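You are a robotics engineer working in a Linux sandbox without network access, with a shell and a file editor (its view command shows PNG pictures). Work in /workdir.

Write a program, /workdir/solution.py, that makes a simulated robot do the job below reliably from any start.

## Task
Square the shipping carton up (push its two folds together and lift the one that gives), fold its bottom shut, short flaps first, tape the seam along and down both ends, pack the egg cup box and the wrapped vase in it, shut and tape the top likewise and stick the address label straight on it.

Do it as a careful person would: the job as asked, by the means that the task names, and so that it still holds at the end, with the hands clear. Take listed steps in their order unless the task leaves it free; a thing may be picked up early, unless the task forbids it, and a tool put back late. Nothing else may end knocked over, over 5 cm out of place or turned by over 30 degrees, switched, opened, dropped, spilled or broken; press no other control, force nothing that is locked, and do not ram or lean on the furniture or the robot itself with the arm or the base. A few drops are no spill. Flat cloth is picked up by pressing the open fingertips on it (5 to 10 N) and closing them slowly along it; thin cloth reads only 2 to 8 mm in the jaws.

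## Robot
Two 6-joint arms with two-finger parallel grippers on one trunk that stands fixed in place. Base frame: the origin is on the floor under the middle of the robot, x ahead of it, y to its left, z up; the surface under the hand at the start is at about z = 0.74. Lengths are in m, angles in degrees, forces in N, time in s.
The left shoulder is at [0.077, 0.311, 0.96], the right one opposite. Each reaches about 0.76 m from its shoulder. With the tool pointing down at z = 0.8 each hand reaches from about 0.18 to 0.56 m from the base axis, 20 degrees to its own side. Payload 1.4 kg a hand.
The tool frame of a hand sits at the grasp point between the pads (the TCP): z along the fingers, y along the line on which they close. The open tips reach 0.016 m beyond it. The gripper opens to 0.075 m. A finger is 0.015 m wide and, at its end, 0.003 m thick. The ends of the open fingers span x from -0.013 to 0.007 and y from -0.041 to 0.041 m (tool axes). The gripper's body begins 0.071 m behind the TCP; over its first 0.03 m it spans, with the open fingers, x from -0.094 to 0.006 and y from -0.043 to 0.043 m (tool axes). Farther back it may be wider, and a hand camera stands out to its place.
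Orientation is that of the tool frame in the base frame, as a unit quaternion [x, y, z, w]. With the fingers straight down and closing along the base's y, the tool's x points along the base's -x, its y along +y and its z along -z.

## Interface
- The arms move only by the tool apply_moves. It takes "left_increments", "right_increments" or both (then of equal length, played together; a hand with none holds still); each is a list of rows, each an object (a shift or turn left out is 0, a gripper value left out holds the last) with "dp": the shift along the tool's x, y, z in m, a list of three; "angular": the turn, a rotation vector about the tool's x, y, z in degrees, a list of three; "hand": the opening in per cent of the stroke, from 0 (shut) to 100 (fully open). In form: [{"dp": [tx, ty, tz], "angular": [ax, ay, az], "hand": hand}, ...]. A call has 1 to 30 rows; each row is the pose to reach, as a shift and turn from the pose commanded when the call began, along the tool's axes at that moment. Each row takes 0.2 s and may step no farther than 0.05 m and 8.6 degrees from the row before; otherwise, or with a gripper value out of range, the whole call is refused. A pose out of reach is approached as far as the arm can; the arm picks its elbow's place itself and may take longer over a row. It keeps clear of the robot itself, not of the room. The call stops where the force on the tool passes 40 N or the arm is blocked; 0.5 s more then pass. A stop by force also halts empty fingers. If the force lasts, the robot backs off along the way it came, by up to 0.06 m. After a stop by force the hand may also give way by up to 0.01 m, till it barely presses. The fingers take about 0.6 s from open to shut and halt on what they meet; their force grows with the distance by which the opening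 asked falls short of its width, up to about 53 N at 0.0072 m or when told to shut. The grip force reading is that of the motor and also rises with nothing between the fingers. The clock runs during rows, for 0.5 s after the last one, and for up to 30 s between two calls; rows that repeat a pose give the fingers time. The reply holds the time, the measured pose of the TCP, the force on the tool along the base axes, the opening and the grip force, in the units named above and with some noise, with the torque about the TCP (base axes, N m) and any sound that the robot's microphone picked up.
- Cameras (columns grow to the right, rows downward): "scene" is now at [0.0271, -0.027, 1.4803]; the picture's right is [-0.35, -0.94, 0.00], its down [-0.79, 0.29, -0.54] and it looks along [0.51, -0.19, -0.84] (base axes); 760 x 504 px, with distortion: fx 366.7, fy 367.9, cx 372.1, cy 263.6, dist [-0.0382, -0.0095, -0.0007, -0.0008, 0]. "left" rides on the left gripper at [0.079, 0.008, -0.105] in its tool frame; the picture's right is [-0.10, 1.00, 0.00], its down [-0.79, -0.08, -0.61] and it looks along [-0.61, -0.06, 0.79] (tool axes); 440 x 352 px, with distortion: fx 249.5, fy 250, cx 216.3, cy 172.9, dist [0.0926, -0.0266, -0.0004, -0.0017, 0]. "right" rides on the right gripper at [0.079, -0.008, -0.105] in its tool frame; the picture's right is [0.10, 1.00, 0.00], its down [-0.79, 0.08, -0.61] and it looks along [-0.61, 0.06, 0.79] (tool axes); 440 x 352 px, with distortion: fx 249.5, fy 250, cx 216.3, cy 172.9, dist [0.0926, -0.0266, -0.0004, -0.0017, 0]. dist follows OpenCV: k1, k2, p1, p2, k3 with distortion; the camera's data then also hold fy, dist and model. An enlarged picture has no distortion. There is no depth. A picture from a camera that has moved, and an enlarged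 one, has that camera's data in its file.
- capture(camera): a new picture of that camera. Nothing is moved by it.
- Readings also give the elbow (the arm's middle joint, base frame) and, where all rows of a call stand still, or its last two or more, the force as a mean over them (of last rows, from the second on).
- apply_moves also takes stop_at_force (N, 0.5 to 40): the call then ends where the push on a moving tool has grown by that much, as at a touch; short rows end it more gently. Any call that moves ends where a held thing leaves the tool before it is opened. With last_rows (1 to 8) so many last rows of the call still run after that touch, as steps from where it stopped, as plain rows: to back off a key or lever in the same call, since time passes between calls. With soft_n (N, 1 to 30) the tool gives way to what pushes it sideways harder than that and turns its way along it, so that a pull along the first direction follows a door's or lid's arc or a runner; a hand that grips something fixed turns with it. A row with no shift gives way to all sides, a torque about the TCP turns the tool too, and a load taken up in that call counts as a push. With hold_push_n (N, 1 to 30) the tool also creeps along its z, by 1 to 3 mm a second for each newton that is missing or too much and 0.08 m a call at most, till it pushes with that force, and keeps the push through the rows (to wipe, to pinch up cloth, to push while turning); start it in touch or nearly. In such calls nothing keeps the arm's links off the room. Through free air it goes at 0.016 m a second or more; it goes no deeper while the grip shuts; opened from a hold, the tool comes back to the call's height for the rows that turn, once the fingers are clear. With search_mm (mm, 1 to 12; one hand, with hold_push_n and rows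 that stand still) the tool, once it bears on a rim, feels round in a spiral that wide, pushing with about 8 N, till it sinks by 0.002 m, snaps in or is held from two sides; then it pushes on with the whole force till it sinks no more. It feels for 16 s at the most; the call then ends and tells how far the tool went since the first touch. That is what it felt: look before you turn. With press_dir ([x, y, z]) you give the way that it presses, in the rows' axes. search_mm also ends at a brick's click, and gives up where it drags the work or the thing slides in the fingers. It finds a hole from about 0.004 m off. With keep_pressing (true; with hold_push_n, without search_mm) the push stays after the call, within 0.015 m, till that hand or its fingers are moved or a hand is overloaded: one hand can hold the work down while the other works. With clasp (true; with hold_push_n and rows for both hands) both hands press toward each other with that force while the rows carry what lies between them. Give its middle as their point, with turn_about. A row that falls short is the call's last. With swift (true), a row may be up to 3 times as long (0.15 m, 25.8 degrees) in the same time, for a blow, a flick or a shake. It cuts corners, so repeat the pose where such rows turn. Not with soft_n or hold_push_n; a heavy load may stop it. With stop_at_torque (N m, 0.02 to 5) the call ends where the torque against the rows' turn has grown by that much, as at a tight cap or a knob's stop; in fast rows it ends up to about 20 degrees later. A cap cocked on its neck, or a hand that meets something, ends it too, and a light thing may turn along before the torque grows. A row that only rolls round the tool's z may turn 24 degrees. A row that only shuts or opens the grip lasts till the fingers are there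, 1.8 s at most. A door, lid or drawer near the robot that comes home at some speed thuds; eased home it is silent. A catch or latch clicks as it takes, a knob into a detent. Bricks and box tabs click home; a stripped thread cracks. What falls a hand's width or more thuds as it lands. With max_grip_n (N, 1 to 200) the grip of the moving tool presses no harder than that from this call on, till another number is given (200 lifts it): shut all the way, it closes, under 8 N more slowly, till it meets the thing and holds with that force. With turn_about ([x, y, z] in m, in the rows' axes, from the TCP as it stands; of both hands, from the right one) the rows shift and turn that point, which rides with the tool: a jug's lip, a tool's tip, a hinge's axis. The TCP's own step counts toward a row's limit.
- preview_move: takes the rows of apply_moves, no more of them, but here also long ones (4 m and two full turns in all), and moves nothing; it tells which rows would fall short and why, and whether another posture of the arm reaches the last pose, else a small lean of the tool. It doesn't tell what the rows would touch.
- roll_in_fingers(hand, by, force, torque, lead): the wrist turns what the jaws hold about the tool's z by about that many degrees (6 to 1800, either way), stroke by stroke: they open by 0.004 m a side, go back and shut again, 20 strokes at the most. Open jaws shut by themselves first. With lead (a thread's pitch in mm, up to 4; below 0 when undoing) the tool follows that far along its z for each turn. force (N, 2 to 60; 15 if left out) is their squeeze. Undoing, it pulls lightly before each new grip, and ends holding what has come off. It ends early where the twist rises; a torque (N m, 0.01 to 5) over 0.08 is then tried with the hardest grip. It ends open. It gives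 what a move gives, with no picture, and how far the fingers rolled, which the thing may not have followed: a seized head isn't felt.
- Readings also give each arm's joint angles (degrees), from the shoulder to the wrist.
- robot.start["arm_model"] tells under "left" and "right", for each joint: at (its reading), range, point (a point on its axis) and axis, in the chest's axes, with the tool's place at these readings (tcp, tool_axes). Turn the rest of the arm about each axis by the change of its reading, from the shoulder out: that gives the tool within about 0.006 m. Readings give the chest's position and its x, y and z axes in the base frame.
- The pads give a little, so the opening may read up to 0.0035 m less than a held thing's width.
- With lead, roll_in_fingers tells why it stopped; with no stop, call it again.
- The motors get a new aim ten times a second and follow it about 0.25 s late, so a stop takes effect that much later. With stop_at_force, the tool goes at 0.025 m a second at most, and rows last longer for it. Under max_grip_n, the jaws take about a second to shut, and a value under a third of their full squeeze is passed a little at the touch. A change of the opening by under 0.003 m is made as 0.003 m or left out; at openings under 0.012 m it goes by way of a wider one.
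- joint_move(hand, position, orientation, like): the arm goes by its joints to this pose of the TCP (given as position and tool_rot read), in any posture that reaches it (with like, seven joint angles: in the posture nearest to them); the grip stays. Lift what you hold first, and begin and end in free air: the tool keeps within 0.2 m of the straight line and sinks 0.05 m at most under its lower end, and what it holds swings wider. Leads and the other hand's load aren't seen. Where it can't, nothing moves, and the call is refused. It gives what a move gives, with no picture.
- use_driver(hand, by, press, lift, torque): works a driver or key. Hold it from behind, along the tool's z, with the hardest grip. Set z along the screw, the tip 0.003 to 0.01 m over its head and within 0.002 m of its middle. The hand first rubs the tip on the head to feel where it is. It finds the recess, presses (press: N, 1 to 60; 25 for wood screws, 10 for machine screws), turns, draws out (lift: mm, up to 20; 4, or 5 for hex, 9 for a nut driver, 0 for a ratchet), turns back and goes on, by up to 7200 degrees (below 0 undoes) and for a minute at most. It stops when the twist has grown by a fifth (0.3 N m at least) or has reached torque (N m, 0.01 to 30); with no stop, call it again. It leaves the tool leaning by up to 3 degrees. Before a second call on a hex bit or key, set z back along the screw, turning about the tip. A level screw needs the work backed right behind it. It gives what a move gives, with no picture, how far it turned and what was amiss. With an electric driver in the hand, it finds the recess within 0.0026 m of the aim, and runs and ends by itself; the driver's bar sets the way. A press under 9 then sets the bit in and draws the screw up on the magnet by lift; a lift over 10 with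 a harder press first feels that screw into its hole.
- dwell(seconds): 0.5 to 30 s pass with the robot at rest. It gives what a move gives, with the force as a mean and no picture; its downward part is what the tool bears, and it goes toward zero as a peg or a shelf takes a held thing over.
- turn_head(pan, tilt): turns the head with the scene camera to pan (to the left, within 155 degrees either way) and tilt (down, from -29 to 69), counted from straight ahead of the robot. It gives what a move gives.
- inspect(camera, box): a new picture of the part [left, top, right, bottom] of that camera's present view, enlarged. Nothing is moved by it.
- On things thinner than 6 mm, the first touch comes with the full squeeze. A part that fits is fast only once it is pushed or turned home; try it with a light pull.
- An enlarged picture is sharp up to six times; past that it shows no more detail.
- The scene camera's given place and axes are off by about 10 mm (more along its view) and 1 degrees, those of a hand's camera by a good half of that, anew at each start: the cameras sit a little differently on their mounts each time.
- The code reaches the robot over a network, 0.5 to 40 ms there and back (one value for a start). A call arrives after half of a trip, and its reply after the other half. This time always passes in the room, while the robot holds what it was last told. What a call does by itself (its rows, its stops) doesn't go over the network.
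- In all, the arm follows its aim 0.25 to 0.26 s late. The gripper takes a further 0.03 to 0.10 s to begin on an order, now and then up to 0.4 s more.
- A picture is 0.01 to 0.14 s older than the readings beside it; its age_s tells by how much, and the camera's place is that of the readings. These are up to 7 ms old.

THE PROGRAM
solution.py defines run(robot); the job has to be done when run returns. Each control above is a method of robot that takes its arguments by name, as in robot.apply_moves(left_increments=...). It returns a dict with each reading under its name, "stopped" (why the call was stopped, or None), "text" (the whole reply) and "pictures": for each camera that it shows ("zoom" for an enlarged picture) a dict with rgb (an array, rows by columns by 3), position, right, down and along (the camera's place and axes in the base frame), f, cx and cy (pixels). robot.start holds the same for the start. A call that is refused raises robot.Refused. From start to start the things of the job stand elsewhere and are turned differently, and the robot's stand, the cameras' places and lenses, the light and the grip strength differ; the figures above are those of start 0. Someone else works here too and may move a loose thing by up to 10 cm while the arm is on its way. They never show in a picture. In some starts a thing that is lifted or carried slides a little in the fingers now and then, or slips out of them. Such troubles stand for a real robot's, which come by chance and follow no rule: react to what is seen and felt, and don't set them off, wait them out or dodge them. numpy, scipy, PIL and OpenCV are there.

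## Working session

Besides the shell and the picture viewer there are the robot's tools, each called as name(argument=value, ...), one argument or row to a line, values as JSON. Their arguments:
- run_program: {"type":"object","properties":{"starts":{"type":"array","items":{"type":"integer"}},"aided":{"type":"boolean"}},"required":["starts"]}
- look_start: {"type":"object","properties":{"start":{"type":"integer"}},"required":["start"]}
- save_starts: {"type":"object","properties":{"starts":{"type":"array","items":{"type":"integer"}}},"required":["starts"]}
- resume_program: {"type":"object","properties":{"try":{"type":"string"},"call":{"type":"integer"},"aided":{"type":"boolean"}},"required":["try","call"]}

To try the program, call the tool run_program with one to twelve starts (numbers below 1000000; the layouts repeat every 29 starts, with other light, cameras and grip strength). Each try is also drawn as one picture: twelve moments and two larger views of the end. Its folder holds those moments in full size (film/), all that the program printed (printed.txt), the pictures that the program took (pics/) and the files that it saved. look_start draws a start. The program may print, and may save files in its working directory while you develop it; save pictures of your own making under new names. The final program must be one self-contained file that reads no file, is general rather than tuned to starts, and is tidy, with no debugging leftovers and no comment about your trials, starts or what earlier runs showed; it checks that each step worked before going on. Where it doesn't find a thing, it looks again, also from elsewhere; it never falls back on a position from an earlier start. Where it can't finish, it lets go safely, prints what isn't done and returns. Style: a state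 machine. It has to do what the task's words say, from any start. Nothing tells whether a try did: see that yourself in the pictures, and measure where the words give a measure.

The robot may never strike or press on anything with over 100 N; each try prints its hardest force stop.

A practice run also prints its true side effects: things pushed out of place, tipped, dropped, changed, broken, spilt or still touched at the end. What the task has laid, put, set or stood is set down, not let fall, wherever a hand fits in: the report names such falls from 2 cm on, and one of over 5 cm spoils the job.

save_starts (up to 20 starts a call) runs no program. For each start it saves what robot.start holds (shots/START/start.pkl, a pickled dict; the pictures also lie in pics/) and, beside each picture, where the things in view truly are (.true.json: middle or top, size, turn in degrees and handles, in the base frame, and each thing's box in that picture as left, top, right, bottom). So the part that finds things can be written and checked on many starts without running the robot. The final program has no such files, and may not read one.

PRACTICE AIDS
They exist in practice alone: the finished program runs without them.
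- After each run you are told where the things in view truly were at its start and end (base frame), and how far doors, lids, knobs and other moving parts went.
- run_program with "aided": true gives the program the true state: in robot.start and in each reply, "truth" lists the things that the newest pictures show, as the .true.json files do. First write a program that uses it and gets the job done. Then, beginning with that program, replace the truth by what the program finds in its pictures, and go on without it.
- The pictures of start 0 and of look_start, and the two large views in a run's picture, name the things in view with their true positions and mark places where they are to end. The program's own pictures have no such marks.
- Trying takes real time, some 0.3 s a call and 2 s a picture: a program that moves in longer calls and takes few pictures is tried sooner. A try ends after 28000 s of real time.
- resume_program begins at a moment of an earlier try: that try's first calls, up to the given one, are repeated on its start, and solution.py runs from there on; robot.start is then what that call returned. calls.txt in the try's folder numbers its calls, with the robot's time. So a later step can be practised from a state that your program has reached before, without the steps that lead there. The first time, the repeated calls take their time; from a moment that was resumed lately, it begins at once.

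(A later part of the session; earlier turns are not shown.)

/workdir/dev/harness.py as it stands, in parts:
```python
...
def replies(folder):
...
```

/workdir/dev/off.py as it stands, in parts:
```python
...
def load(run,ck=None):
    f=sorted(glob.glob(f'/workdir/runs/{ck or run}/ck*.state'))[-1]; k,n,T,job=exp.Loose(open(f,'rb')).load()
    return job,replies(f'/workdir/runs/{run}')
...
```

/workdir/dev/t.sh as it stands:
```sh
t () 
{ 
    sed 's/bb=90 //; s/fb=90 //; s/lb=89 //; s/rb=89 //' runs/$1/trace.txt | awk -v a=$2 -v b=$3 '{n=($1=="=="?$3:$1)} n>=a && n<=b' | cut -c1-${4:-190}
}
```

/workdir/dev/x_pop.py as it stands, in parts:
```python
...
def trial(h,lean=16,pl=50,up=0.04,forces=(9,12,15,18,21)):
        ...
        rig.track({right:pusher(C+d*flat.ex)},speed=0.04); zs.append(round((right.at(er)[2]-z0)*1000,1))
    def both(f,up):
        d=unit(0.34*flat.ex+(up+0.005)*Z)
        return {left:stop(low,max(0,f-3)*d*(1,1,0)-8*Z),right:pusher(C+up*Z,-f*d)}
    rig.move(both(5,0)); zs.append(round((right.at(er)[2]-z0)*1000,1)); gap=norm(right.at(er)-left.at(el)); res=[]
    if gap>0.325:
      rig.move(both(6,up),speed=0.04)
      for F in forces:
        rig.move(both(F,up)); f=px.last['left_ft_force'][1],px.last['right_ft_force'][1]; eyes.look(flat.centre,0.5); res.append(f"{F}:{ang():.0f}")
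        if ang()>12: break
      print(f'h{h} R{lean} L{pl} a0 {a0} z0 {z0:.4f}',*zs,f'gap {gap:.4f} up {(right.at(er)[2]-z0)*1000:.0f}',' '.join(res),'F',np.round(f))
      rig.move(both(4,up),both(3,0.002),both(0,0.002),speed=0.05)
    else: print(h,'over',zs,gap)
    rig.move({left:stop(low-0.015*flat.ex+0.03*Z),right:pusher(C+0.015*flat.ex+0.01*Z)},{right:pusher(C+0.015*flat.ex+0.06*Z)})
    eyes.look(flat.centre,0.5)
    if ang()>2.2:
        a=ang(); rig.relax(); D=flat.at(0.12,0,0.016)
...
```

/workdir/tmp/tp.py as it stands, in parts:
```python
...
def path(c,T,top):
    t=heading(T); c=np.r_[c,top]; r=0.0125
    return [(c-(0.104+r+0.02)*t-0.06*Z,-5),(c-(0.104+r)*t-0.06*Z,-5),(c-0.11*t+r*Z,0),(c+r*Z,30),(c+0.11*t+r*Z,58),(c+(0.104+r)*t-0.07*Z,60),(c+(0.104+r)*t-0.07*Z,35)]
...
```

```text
truly, parts that move: shipping carton back bottom flap turns from 90 (shut) to 0 (open) degrees: 0 at the start, -15.2 to 90.4 on the way, 90 at the end; shipping carton back wall turns from 90 (shut) to 0 (open) degrees: 178 at the start, 45 to 178 on the way, 90.3 at the end; shipping carton front bottom flap turns from 90 (shut) to 0 (open) degrees: 0 at the start, -0.2 to 90.4 on the way, 90 at the end; shipping carton left bottom flap turns from 90 (shut) to 0 (open) degrees: 0 at the start, 0 to 150.4 on the way, 89.7 at the end; shipping carton back top flap turns from 90 (shut) to 0 (open) degrees: 0 at the start, -1.4 to 90.4 on the way, 90.1 at the end; shipping carton left wall turns from 90 (shut) to 0 (open) degrees: 2 at the start, 2 to 135.1 on the way, 89.7 at the end; shipping carton front top flap turns from 90 (shut) to 0 (open) degrees: 0 at the start, -0.1 to 90.3 on the way, 90.2 at the end; shipping carton left top flap turns from 90 (shut) to 0 (open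) degrees: 0 at the start, -1.5 to 134.9 on the way, 89.9 at the end
  ~ 361 heard: snap
  ~ 630 heard: snap, rip
  ~ 636 heard: snap
 SURVEY@0 CLEAR@39 CLEAR@62 DRAW_IN@88 OPEN_UP@103 SQUARE@118 DRAW_IN@121 OPEN_UP@125 SQUARE@147 SQUARE@174 STAND_UP@177 FOLD_SHORT@194 FOLD_LONG@229 REACH_GUN@263 REACH_GUN@278 TAKE_GUN@284 SET_GUN@300 TAPE_UP@315 TAPE_ALONG@325 TAPE_OVER@340 TAPE_DOWN@348 CUT_TAPE@357 CHECK_TAPE@363 LAY_GUN@373 TURN_OVER@388 TURN_OVER@416 FETCH2@420 PACK2@436 FETCH2@449 PACK2@464 FETCH2@479 FOLD_SHORT2@485 FOLD_LONG2@520 REACH_GUN2@557 TAKE_GUN2@563 SET_GUN2@580 TAPE_UP2@594 TAPE_ALONG2@603 TAPE_OVER2@618 TAPE_DOWN2@625 CUT_TAPE2@632 CHECK_TAPE2@638 LAY_GUN2@648 TAKE_LABEL2@663 STICK_LABEL2@701 RUB_LABEL2@721 TIDY2@738 -> DONE 743 2020s bb=90 bt=90 fb=90 ft=90 lb=89 lt=89 lw=89 rb=89 rt=89 front [0.479, -0.047, 0.795] -162/90
label [-0. 15. 55.] -1 []

start 1188: the program ran to its end; ended at 571 s after 423 calls; force stops 0; side effects: parcel gun is still touched; picture: runs/134_start1188/film.png
truly, at the start (base frame, m): shipping carton middle [0.338, 0.063, 0.742], turned -70.0 degrees; egg cup box middle [0.569, 0.191, 0.763], turned -115.0 degrees; shipping carton inside top [0.294, 0.047, 0.813], turned -70.0 degrees; wrapped vase middle [0.511, 0.329, 0.762], turned -64.0 degrees; address label middle [0.347, -0.261, 0.815], turned -71.0 degrees; shipping carton back bottom flap middle [0.303, -0.099, 0.751], turned to 0.0 degrees (shut 90.0, open 0.0); shipping carton back wall middle [0.386, -0.068, 0.751], turned to 178.0 degrees (shut 90.0, open 0.0); label feeder middle [0.372, -0.253, 0.777], turned -71.0 degrees; shipping carton front bottom flap middle [0.255, 0.032, 0.742], turned to 0.0 degrees (shut 90.0, open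 0.0); shipping carton back top flap middle [0.47, -0.038, 0.751], turned to 0.0 degrees (shut 90.0, open 0.0); shipping carton left bottom flap middle [0.248, 0.062, 0.748], turned to 0.0 degrees (shut 90.0, open 0.0); shipping carton left wall middle [0.328, 0.091, 0.748], turned to 2.0 degrees (shut 90.0, open 0.0); shipping carton left top flap middle [0.408, 0.121, 0.748], turned to 0.0 degrees (shut 90.0, open 0.0); shipping carton front top flap middle [0.422, 0.094, 0.742], turned to 0.0 degrees (shut 90.0, open 0.0); red tape gun middle [0.589, -0.332, 0.769], turned 76.0 degrees
truly, at the end (base frame, m): shipping carton middle [0.783, -0.239, 0.863], turned 19.0 degrees; egg cup box middle [0.428, 0.49, 0.763], turned -140.0 degrees; wrapped vase middle [0.317, 0.577, 0.762], turned 41.0 degrees; address label middle [0.347, -0.261, 0.815], turned -71.0 degrees; red tape gun middle [0.459, -0.289, 1.086], turned -123.0 degrees; shipping carton left bottom flap middle [0.701, -0.193, 0.913], turned to 90.1 degrees (shut 90.0, open 0.0); shipping carton left wall middle [0.667, -0.203, 0.864], turned to 87.2 degrees (shut 90.0, open 0.0); label feeder middle [0.372, -0.253, 0.777], turned -71.0 degrees; shipping carton front bottom flap middle [0.776, -0.217, 0.943], turned to 43.0 degrees (shut 90.0, open 0.0); shipping carton back bottom flap middle [0.752, -0.128, 0.939], turned to 52.0 degrees (shut 90.0, open 0.0); shipping carton left top flap middle [0.667, -0.203, 0.779], turned to 1.1 degrees (shut 90.0, open 0.0); shipping carton back wall middle [0.743, -0.101, 0.864], turned to 92.8 degrees (shut 90.0, open 0.0)
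truly, parts that move: shipping carton back bottom flap turns from 90 (shut) to 0 (open) degrees: 0 at the start, -15.1 to 90.4 on the way, 52 at the end; shipping carton back wall turns from 90 (shut) to 0 (open) degrees: 178 at the start, 45 to 178 on the way, 92.8 at the end; shipping carton front bottom flap turns from 90 (shut) to 0 (open) degrees: 0 at the start, -0.4 to 77 on the way, 43 at the end; shipping carton back top flap turns from 90 (shut) to 0 (open) degrees: 0 at the start, -3.2 to 3.7 on the way, -0.1 at the end; shipping carton left bottom flap turns from 90 (shut) to 0 (open) degrees: 0 at the start, 0 to 149.2 on the way, 90.1 at the end; shipping carton left wall turns from 90 (shut) to 0 (open) degrees: 2 at the start, 2 to 135.1 on the way, 87.2 at the end; shipping carton left top flap turns from 90 (shut) to 0 (open) degrees: 0 at the start, 0 to 1.1 on the way, 1.1 at the end; shipping carton front top flap turns from 90 (shut) to 0 (open) degrees: 0 at the start, 0 to 19.2 on the way, 8.4 at the end
  ~ 294 heard: snap
  ! 347 right hand out of reach, approached as far as the arm can: row 1 (row 1: the arm would meet the other arm; short by 0.017 m and 3.0 degrees)
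Trouble while trying to check the taped seam: the right arm is in the robot's own way.
Trouble while trying to set the tape gun on the carton: the left hand cannot reach [ 0.87 -0.1   0.98].
Trouble while trying to set the tape gun on the carton: the left hand cannot reach [ 0.71 -0.19  1.01].
Trouble while trying to set the tape gun on the carton: the left hand cannot reach [ 0.71 -0.19  1.01].
 SURVEY@0 CLEAR@39 CLEAR@60 DRAW_IN@85 OPEN_UP@101 SQUARE@123 SQUARE@151 STAND_UP@154 FOLD_SHORT@171 FOLD_LONG@194 REACH_GUN@230 TAKE_GUN@236 SET_GUN@253 TAPE_UP@271 TAPE_ALONG@281 TAPE_OVER@314 TAPE_DOWN@322 CUT_TAPE@338 CHECK_TAPE@346 CHECK_TAPE@355 SET_GUN@359 SET_GUN@384 REACH_GUN@386 TAKE_GUN@392 SET_GUN@410 SET_GUN@416 -> SET_GUN 421 1215s bb=52 fb=43 ft=8 lb=90 lw=87 rb=90 front [0.783, -0.239, 0.863] 19/90
```

```bash
cd /workdir
. dev/t.sh; t 134_start1175 338 368 170 | cut -c1-170; grep -n "def lift_off" -A22 dev/src/70_tape.py; sed -n 140,229p dev/src/30_rig.py | grep -n "def ease" -A50
```

```text
== CHECK_TAPE 338
339 lift_off:2105 | l [0.472,0.008,0.923] d[-7,4,1] r2 F[-2,0,13] w0.0 | r [0.326,0.067,0.852] d[11,2,-6] r2 F[0,-2,-5] w21.8
340 unhold:2020 | l [0.479,0.015,0.978] d[3,2,4] r1 F[0,0,0] w0.0
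341 lift_off:2108 | l [0.475,0.165,1.005] d[-2,2,-9] r2 F[1,-1,0] w0.0
342 lift_off:2109 | l [0.327,0.359,0.999] d[-3,-1,-1] r2 F[1,1,1] w0.0
344 lift_off:2111 | r [0.313,0.044,0.968] d[0,0,0] r0 F[1,0,-2] w21.8
345 recover:2274 | l [0.33,0.36,1.001] d[0,0,0] r0 F[0,0,1] w0.0 | r [0.283,0.077,1.163] d[0,0,0] r0 F[-1,0,-4] w21.8
346 recover:2274 | l [0.33,0.36,1.001] d[0,0,0] r0 F[-1,0,0] w0.0 | r [0.281,0.076,1.148] d[0,0,0] r0 F[0,0,-3] w21.8
347 recover:2274 | l [0.33,0.36,1.001] d[0,0,0] r0 F[0,0,0] w0.0 | r [0.28,0.075,1.138] d[0,0,0] r0 F[2,-1,-3] w21.8
== CHECK_TAPE 349
358 recover:2274 | l [0.33,0.36,1.0] d[0,0,0] r0 F[-1,0,0] w0.0 | r [0.279,0.073,1.129] d[1,0,1] r0 F[0,-1,-5] w21.8
359 recover:2279 | l [0.32,0.362,1.038] d[2,0,1] r1 F[1,-1,-2] w0.0
360 recover:2279 | l [0.33,0.36,0.999] d[0,0,-1] r1 F[0,1,1] w0.0 | r [0.465,-0.273,1.155] d[5,-3,5] r3 F[1,0,-4] w21.8
== CHECK_TAPE 364
365 find_box ([0.444, -0.005], -23) skew -3 flaps [90.0, 90.0, 81.0, 81.0] err [-0.0, 2.0] -0.7 lb=90 lw=87 rb=90 front [0.414, -0.072, 0.864] -23/90
366 tape_depth False 0.06
== LAY_GUN 368
351:    def lift_off(self):
352-        """Take the gun off the carton, then the left hand, and carry the gun over it to its rest."""
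353-        rig, (along, up) = self.rig, self.where()
354-        point = rig.right.at(self.held.roller)
355-        off = 0.04 * np.sign(along) * self.box.ex + 0.01 * Z if up < 0 else 0.04 * Z
356-        rig.right.relax()
357-        rig.move({rig.right: Goal(point, at=self.held.roller)} | self.braced(0),
358-                 {rig.right: Goal(point + off, at=self.held.roller)}, speed=0.04)
359-        self.unhold()
360-        rig.go(rig.left, rig.left.aimed() + 0.15 * Y + 0.04 * Z)
361-        rig.rest(rig.left)
362-        if along < 0:
363-            rig.move(self.roller(self.where()[0], 0.07, 20), speed=0.1)
364-        rig.rest(rig.right)
365-
36:    def ease(self):
37-        """Stop pushing where the hands are, and note what is no longer between the fingers."""
38-        for arm in self.arms:
39-            arm.stay()
40-            if arm.width < 0.012:
41-                arm.carry()
42-        self.move({arm: Goal() for arm in self.arms})
43-
44-    def withdraw(self):
45-        """Let go of what is not being carried, back the hands off and rest them."""
46-        for arm in self.arms:
47-            if not arm.weight and arm.width > 0.0008:
48-                self.jaws(arm, min(arm.width + 0.015, OPEN))
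49-        for back, up in ((0.02, 0.02), (0.02, 0.07), (0.01, 0.08)):
50-            for arm in self.arms:
51-                point = arm.aimed() - back * (not arm.weight) * arm.wanted[1][:, 2] + up * Z
52-                if point[2] < 1.1 and arm.room(point, arm.wanted[1]) > 0:
53-                    self.go(arm, point, speed=0.08)
54-        self.rest()
55-
56-
57-class Path:
58-    """One arm's part of a leg."""
59-
60-    def __init__(self, arm, start, wrench, goal, by_joints):
61-        self.arm, self.start, self.goal, self.by_joints = arm, start, goal, by_joints
62-        axes = start[1] if goal.axes is None else goal.axes
63-        begin = start[0] + start[1] @ goal.at
64-        self.points = begin, begin if goal.point is None else np.asarray(goal.point, float)
65-        self.end = self.points[1] - axes @ goal.at, axes
66-        self.joints = arm.joints_for(*start), arm.joints_for(*self.end)
67-        self.turn = rotvec(axes @ start[1].T)
68-        self.wrenches = wrench, (wrench if goal.push is None
69-                                 else np.r_[goal.push, np.cross(axes @ goal.at, goal.push)])
70-
71-    def rows_needed(self, speed, turn):
72-        shift = max(norm(self.end[0] - self.start[0]), norm(self.points[1] - self.points[0]))
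73-        angle = max(norm(self.turn), self.by_joints * np.abs(self.joints[1] - self.joints[0]).max())
74-        force = np.abs(self.wrenches[1] - self.wrenches[0])[:3].max()
75-        rows = max(shift / speed / Rig.ROW_TIME, angle / turn / Rig.ROW_TIME, force / Rig.ROW_FORCE)
76-        return max(1, int(np.ceil(rows - 1e-6)))
77-
78-    def row(self, part):
79-        """Joint angles, wrench and opening this far along."""
80-        def between(ends):
81-            return ends[0] + (ends[1] - ends[0]) * part
82-
83-        if self.by_joints:
84-            q = between(self.joints)
85-        else:
86-            axes = turned(self.turn * part) @ self.start[1]
```

```bash
cd /workdir; python3 - <<'E'
import sys; sys.path.insert(0,'dev')
from off import *
for run,ns in (('134_start1175',(284,285,286,342,343,344,345,346,347,360)),('134_start1186',(437,438,439,440,441,442,486,487,488,489))):
    R=replies('/workdir/runs/'+run)
    for name,m,r in R:
        if m in ns and 'right_position' in r: print(m,name,r['time_s'],r['right_joint angles'],r['right_position'],r['right_ft_force'],(r['stopped'] or '')[:50])
E
. dev/t.sh; t 134_start1175 282 292 190; t 134_start1186 484 492 190;  sed -n 1,110p dev/src/20_arm.py
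```

```text
284 apply_moves 404.5 [13.0, 21.4, 0.0, 87.6, -13.9, 37.3, -8.1] [0.5603, -0.0531, 1.1235] [5.3, -2.5, -5.1] 
285 apply_moves 405.4 [13.0, 21.4, 0.0, 85.9, -12.1, 37.3, -8.0] [0.5603, -0.0528, 1.131] [5.1, -2.0, -7.1] 
286 apply_moves 406.2 [13.3, 20.9, 0.0, 83.8, -10.8, 36.9, -6.5] [0.5563, -0.0491, 1.1471] [2.7, -1.3, -4.1] 
342 apply_moves 469.1 [78.0, -1.3, 0.0, 131.6, -34.9, 105.4, -37.6] [0.2246, 0.1381, 1.0554] [0.4, -2.6, -4.2] 
343 joint_move 469.8 [78.0, -1.3, 0.0, 131.5, -34.9, 105.4, -37.6] [0.2246, 0.1382, 1.0554] [0.3, -1.7, -5.0] 
344 apply_moves 472.8 [62.9, -16.2, 0.0, 111.2, -1.6, 88.2, -21.6] [0.2672, 0.0808, 1.1967] [0.7, 0.3, -2.5] stopped in row 9 (right hand): the arm was blocked
345 apply_moves 474.0 [62.9, -15.8, 0.0, 111.6, -0.1, 88.1, -21.0] [0.2664, 0.0808, 1.1844] [-0.8, 0.5, -3.8] stopped in row 1 (right hand): the arm was blocked
346 apply_moves 475.3 [63.0, -15.3, 0.0, 111.9, 2.0, 88.1, -20.4] [0.2648, 0.0808, 1.1693] [-0.2, 0.0, -2.8] stopped in row 1 (right hand): the arm was blocked
347 apply_moves 476.5 [63.0, -15.1, 0.0, 112.3, 3.3, 88.0, -19.9] [0.2638, 0.08, 1.1591] [1.9, -1.0, -2.9] stopped in row 1 (right hand): the arm was blocked
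360 apply_moves 486.6 [-18.1, -15.8, 0.0, 124.6, -27.1, 30.5, 3.6] [0.4473, -0.2745, 1.1711] [0.7, -0.2, -3.5] 
437 apply_moves 617.3 [76.3, -4.4, 0.0, 133.7, -40.0, 99.4, -39.1] [0.2224, 0.1352, 1.083] [-0.4, -2.0, -5.0] 
438 apply_moves 620.1 [61.6, -17.4, 0.0, 114.0, -9.5, 84.7, -21.4] [0.2669, 0.0816, 1.2146] [1.0, -1.0, -3.8] stopped in row 9 (right hand): the arm was blocked
439 apply_moves 621.4 [61.7, -17.1, 0.0, 114.6, -8.3, 84.7, -20.9] [0.2664, 0.0825, 1.2017] [0.5, 0.4, -3.4] stopped in row 1 (right hand): the arm was blocked
440 apply_moves 622.6 [61.8, -16.5, 0.0, 115.0, -5.9, 84.6, -20.3] [0.2655, 0.0835, 1.1837] [0.2, 0.4, -3.5] stopped in row 1 (right hand): the arm was blocked
441 apply_moves 623.8 [61.8, -16.0, 0.0, 115.4, -3.5, 84.5, -19.7] [0.2643, 0.0829, 1.1671] [-1.0, -0.2, -2.9] stopped in row 1 (right hand): the arm was blocked
486 apply_moves 655.9 [-0.8, 43.4, 0.0, 71.6, 28.3, 103.7, 104.9] [0.6644, -0.3062, 0.9119] [-4.3, -0.4, -6.2] 
487 apply_moves 656.6 [-0.8, 43.4, 0.0, 71.0, 29.4, 104.3, 107.1] [0.6647, -0.3085, 0.9148] [-3.7, -0.6, -4.8] 
488 apply_moves 657.4 [-0.7, 43.9, 0.0, 70.0, 29.9, 104.0, 107.0] [0.6668, -0.3074, 0.9152] [-4.0, -0.1, -4.9] 
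489 apply_moves 659.1 [-1.6, 55.6, 0.0, 64.4, 24.6, 102.8, 105.7] [0.6919, -0.3134, 0.8454] [-5.1, 0.4, -3.9] 
== TAPE_UP 282
283 roll:1990 | r [0.536,-0.048,0.876] d[-2,-2,-8] r1 F[5,-2,-7] w21.8 ~rip
284 roll:1990 | r [0.537,-0.046,0.898] d[0,-1,2] r0 F[5,-2,-5] w21.8 ~rip
285 roll:1990 | r [0.537,-0.046,0.905] d[-1,-1,-3] r0 F[5,-2,-7] w21.8
286 roll:1990 | r [0.533,-0.039,0.922] d[-5,6,9] r1 F[3,-1,-4] w21.8 ~rip
287 roll:1990 | r [0.482,-0.024,0.924] d[-56,22,6] r9 F[-1,-1,-2] w21.8
288 up_the_end:2045 | l [0.395,0.02,0.923] d[1,-2,1] r1 F[-2,2,18] w44.4 | r [0.493,-0.033,0.925] d[-15,-1,-8] r4 F[2,1,-2] w21.8
289 up_the_end:2046 | r [0.546,-0.04,1.13] d[0,0,0] r0 F[0,0,-4] w21.8
290 recover:2274 | l [0.39,0.023,0.941] d[0,0,0] r0 F[0,2,4] w44.7 | r [0.547,-0.04,1.133] d[1,1,3] r1 F[0,0,-4] w21.8
291 hold_again:2016 | l [0.396,0.018,0.925] d[-2,0,-2] r1 F[1,0,10] w44.7
== LAY_GUN 484
485 gun_in_hand False [ 0.11  -0.01   2.001]true out 0.112 deep -0.011 swing 1
486 lay_gun:1948 | r [0.668,-0.307,0.897] d[-2,0,-3] r1 F[-4,0,-6] w21.8
487 lay_gun:1949 | r [0.668,-0.309,0.9] d[-2,-3,0] r1 F[-4,-1,-5] w21.8
488 lay_gun:1949 | r [0.67,-0.308,0.901] d[0,-2,1] r1 F[-4,0,-5] w21.8
489 lay_gun:1950 | r [0.695,-0.314,0.831] d[-3,4,-4] r1 F[-5,0,-4] w21.8
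490 lay_gun:1951 | r [0.702,-0.317,0.836] d[4,1,2] r1 F[3,0,-4] w21.8
491 lay_gun:1951 | r [0.693,-0.317,0.823] d[-5,1,-12] r1 F[2,-1,-5] w21.8
492 lay_gun:1951 | r [0.686,-0.32,0.82] d[0,1,0] r0 F[0,0,-4] w21.8
# ---------------------------------------------------------------------------------------- arms

TCP = np.zeros(3)
TIP = np.array([0, 0, 0.016])
OPEN = 0.075


class Arm:
    """Kinematics and give of one arm, and what it was last told.

    Joints: base yaw, shoulder, elbow, wrist pitch, wrist yaw, roll.  They are springs with
    friction, so the pose sent leads the pose wanted by the deflection that the wanted push, the
    load and the friction need, plus a bias learnt from the readings.
    """

    UPPER, FORE, FORE_OFFSET, WRIST, TOOL, TOOL_OFFSET, SHOULDER = (
        0.264, 0.245, 0.06, 0.074, 0.1664, 0.044, 0.02)
    STIFFNESS = np.radians([80, 80, 80, 10, 10, 10.0])
    FRICTION = np.array([0.2, 1.0, 0.7, 0.8, 0.75, 0.75])

    def __init__(self, name):
        self.name = name
        self.side = 1 if name == "left" else -1
        self.base = self.read_base = np.array([0.06, 0.3 * self.side, 0.96])
        self.offsets = np.zeros(6)
        inward, outward = 100, 140
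        self.low = np.array([-(inward if self.side > 0 else outward), -88, 21, -88, -88, -118.0])
        self.high = np.array([outward if self.side > 0 else inward, 118, 175, 88, 88, 118.0])
        self.adrift = False
        self.carry()

    def carry(self, weight=0.0, at=TCP, rests=None):
        """Note the weight that the hand carries, and where it rests with it."""
        self.weight, self.weight_at = weight, at
        self.rests = rests or Goal([0.33, 0.36 * self.side, 1.0], aim(-10 * self.side, 55))

    def read(self, reply):
        self.posture = j = reply[f"{self.name}_joint angles"]
        side = self.side
        self.reading = (np.array(reply[f"{self.name}_position"]),
                        np.array([-side * j[0], j[1], j[3], j[4], side * (j[5] - 90), -side * j[6]]))
        self.joints = self.reading[1] + self.offsets
        self.position, self.axes = self.true_pose(self.reading)
        self.width = reply[f"{self.name}_width"]

    def read_pose(self, q):
        """The tool's pose as the robot reckons it from these joint readings."""
        position, axes = self.pose_at(q)
        return position - self.base + self.read_base, axes

    def true_pose(self, reading):
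        position, q = reading
        true_position, axes = self.pose_at(q + self.offsets)
        return position + true_position - self.read_pose(q)[0], axes

    def calibrate(self, offsets, error):
        """Set how far the joints are off their readings, and the TCP when it points down."""
        q = np.array([-8 * self.side, 30, 85, 65, 0, 0])
        self.offsets = offsets
        self.base = self.read_base + error + self.pose_at(q)[0] - self.pose_at(q + offsets)[0]

    def stay(self):
        """Want the pose that the tool has, and no push."""
        self.wanted = self.pose_at(self.joints)
        self.wrench, self.drag, self.bias = np.zeros((3, 6))
        self.joints_before, self.leaves_from, self.short_move = self.joints, None, False

    def increments(self, rows):
        """Rows of joint angles and openings in the form that the robot takes."""
        position, axes = self.read_pose(self.sent)
        steps = []
        for q, width in rows:
            pose = self.read_pose(q)
            steps.append({"dp": (axes.T @ (pose[0] - position)).tolist(),
                          "angular": rotvec(axes.T @ pose[1]).tolist()})
            if width is not None:
                steps[-1]["hand"] = float(np.clip(100 * width / OPEN, 0, 100))
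        return steps

    def relax(self):
        """Forget the bias that was learnt in touch with something."""
        self.bias = np.zeros(6)

    def at(self, point):
        """Where a point of the tool is."""
        return self.position + self.axes @ point

    def aimed(self, point=TCP):
        """Where a point of the tool is wanted."""
        return self.wanted[0] + self.wanted[1] @ point

    def lag(self, point=TCP):
        return self.aimed(point) - self.at(point)

    def chain(self, q):
        """The tool's pose, a point on each joint's axis, and these axes."""
        axes = rot(Z, q[0])
        across, shoulder = axes[:, 1], self.base + self.SHOULDER * axes[:, 0]
        axes = axes @ rot(Y, q[1])
        elbow = shoulder + self.UPPER * axes[:, 2]
        axes = axes @ rot(Y, q[2] - 90)
        wrist = elbow + axes @ [self.FORE, 0, self.FORE_OFFSET]
        axes = axes @ rot(Y, q[3])
        hand, up = wrist + self.WRIST * axes[:, 0], axes[:, 2]
        axes = axes @ rot(Z, q[4]) @ rot(X, q[5])
        pose = hand + axes @ [self.TOOL, 0, -self.TOOL_OFFSET], axes @ FORWARD
        return (pose, np.array([self.base, shoulder, elbow, wrist, hand, hand]),
                np.array([Z, across, across, across, up, axes[:, 0]]))

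    def pose_at(self, q):
```

```bash
cd /workdir; wc -l dev/src/*.py
```

```text
   103 dev/src/10_geometry.py
   202 dev/src/20_arm.py
   229 dev/src/30_rig.py
   181 dev/src/40_vision.py
   183 dev/src/45_things.py
   358 dev/src/48_eyes.py
   184 dev/src/50_wares.py
   178 dev/src/55_square.py
   130 dev/src/60_flaps.py
   365 dev/src/70_tape.py
    83 dev/src/80_label.py
   387 dev/src/90_job.py
  2583 total
```

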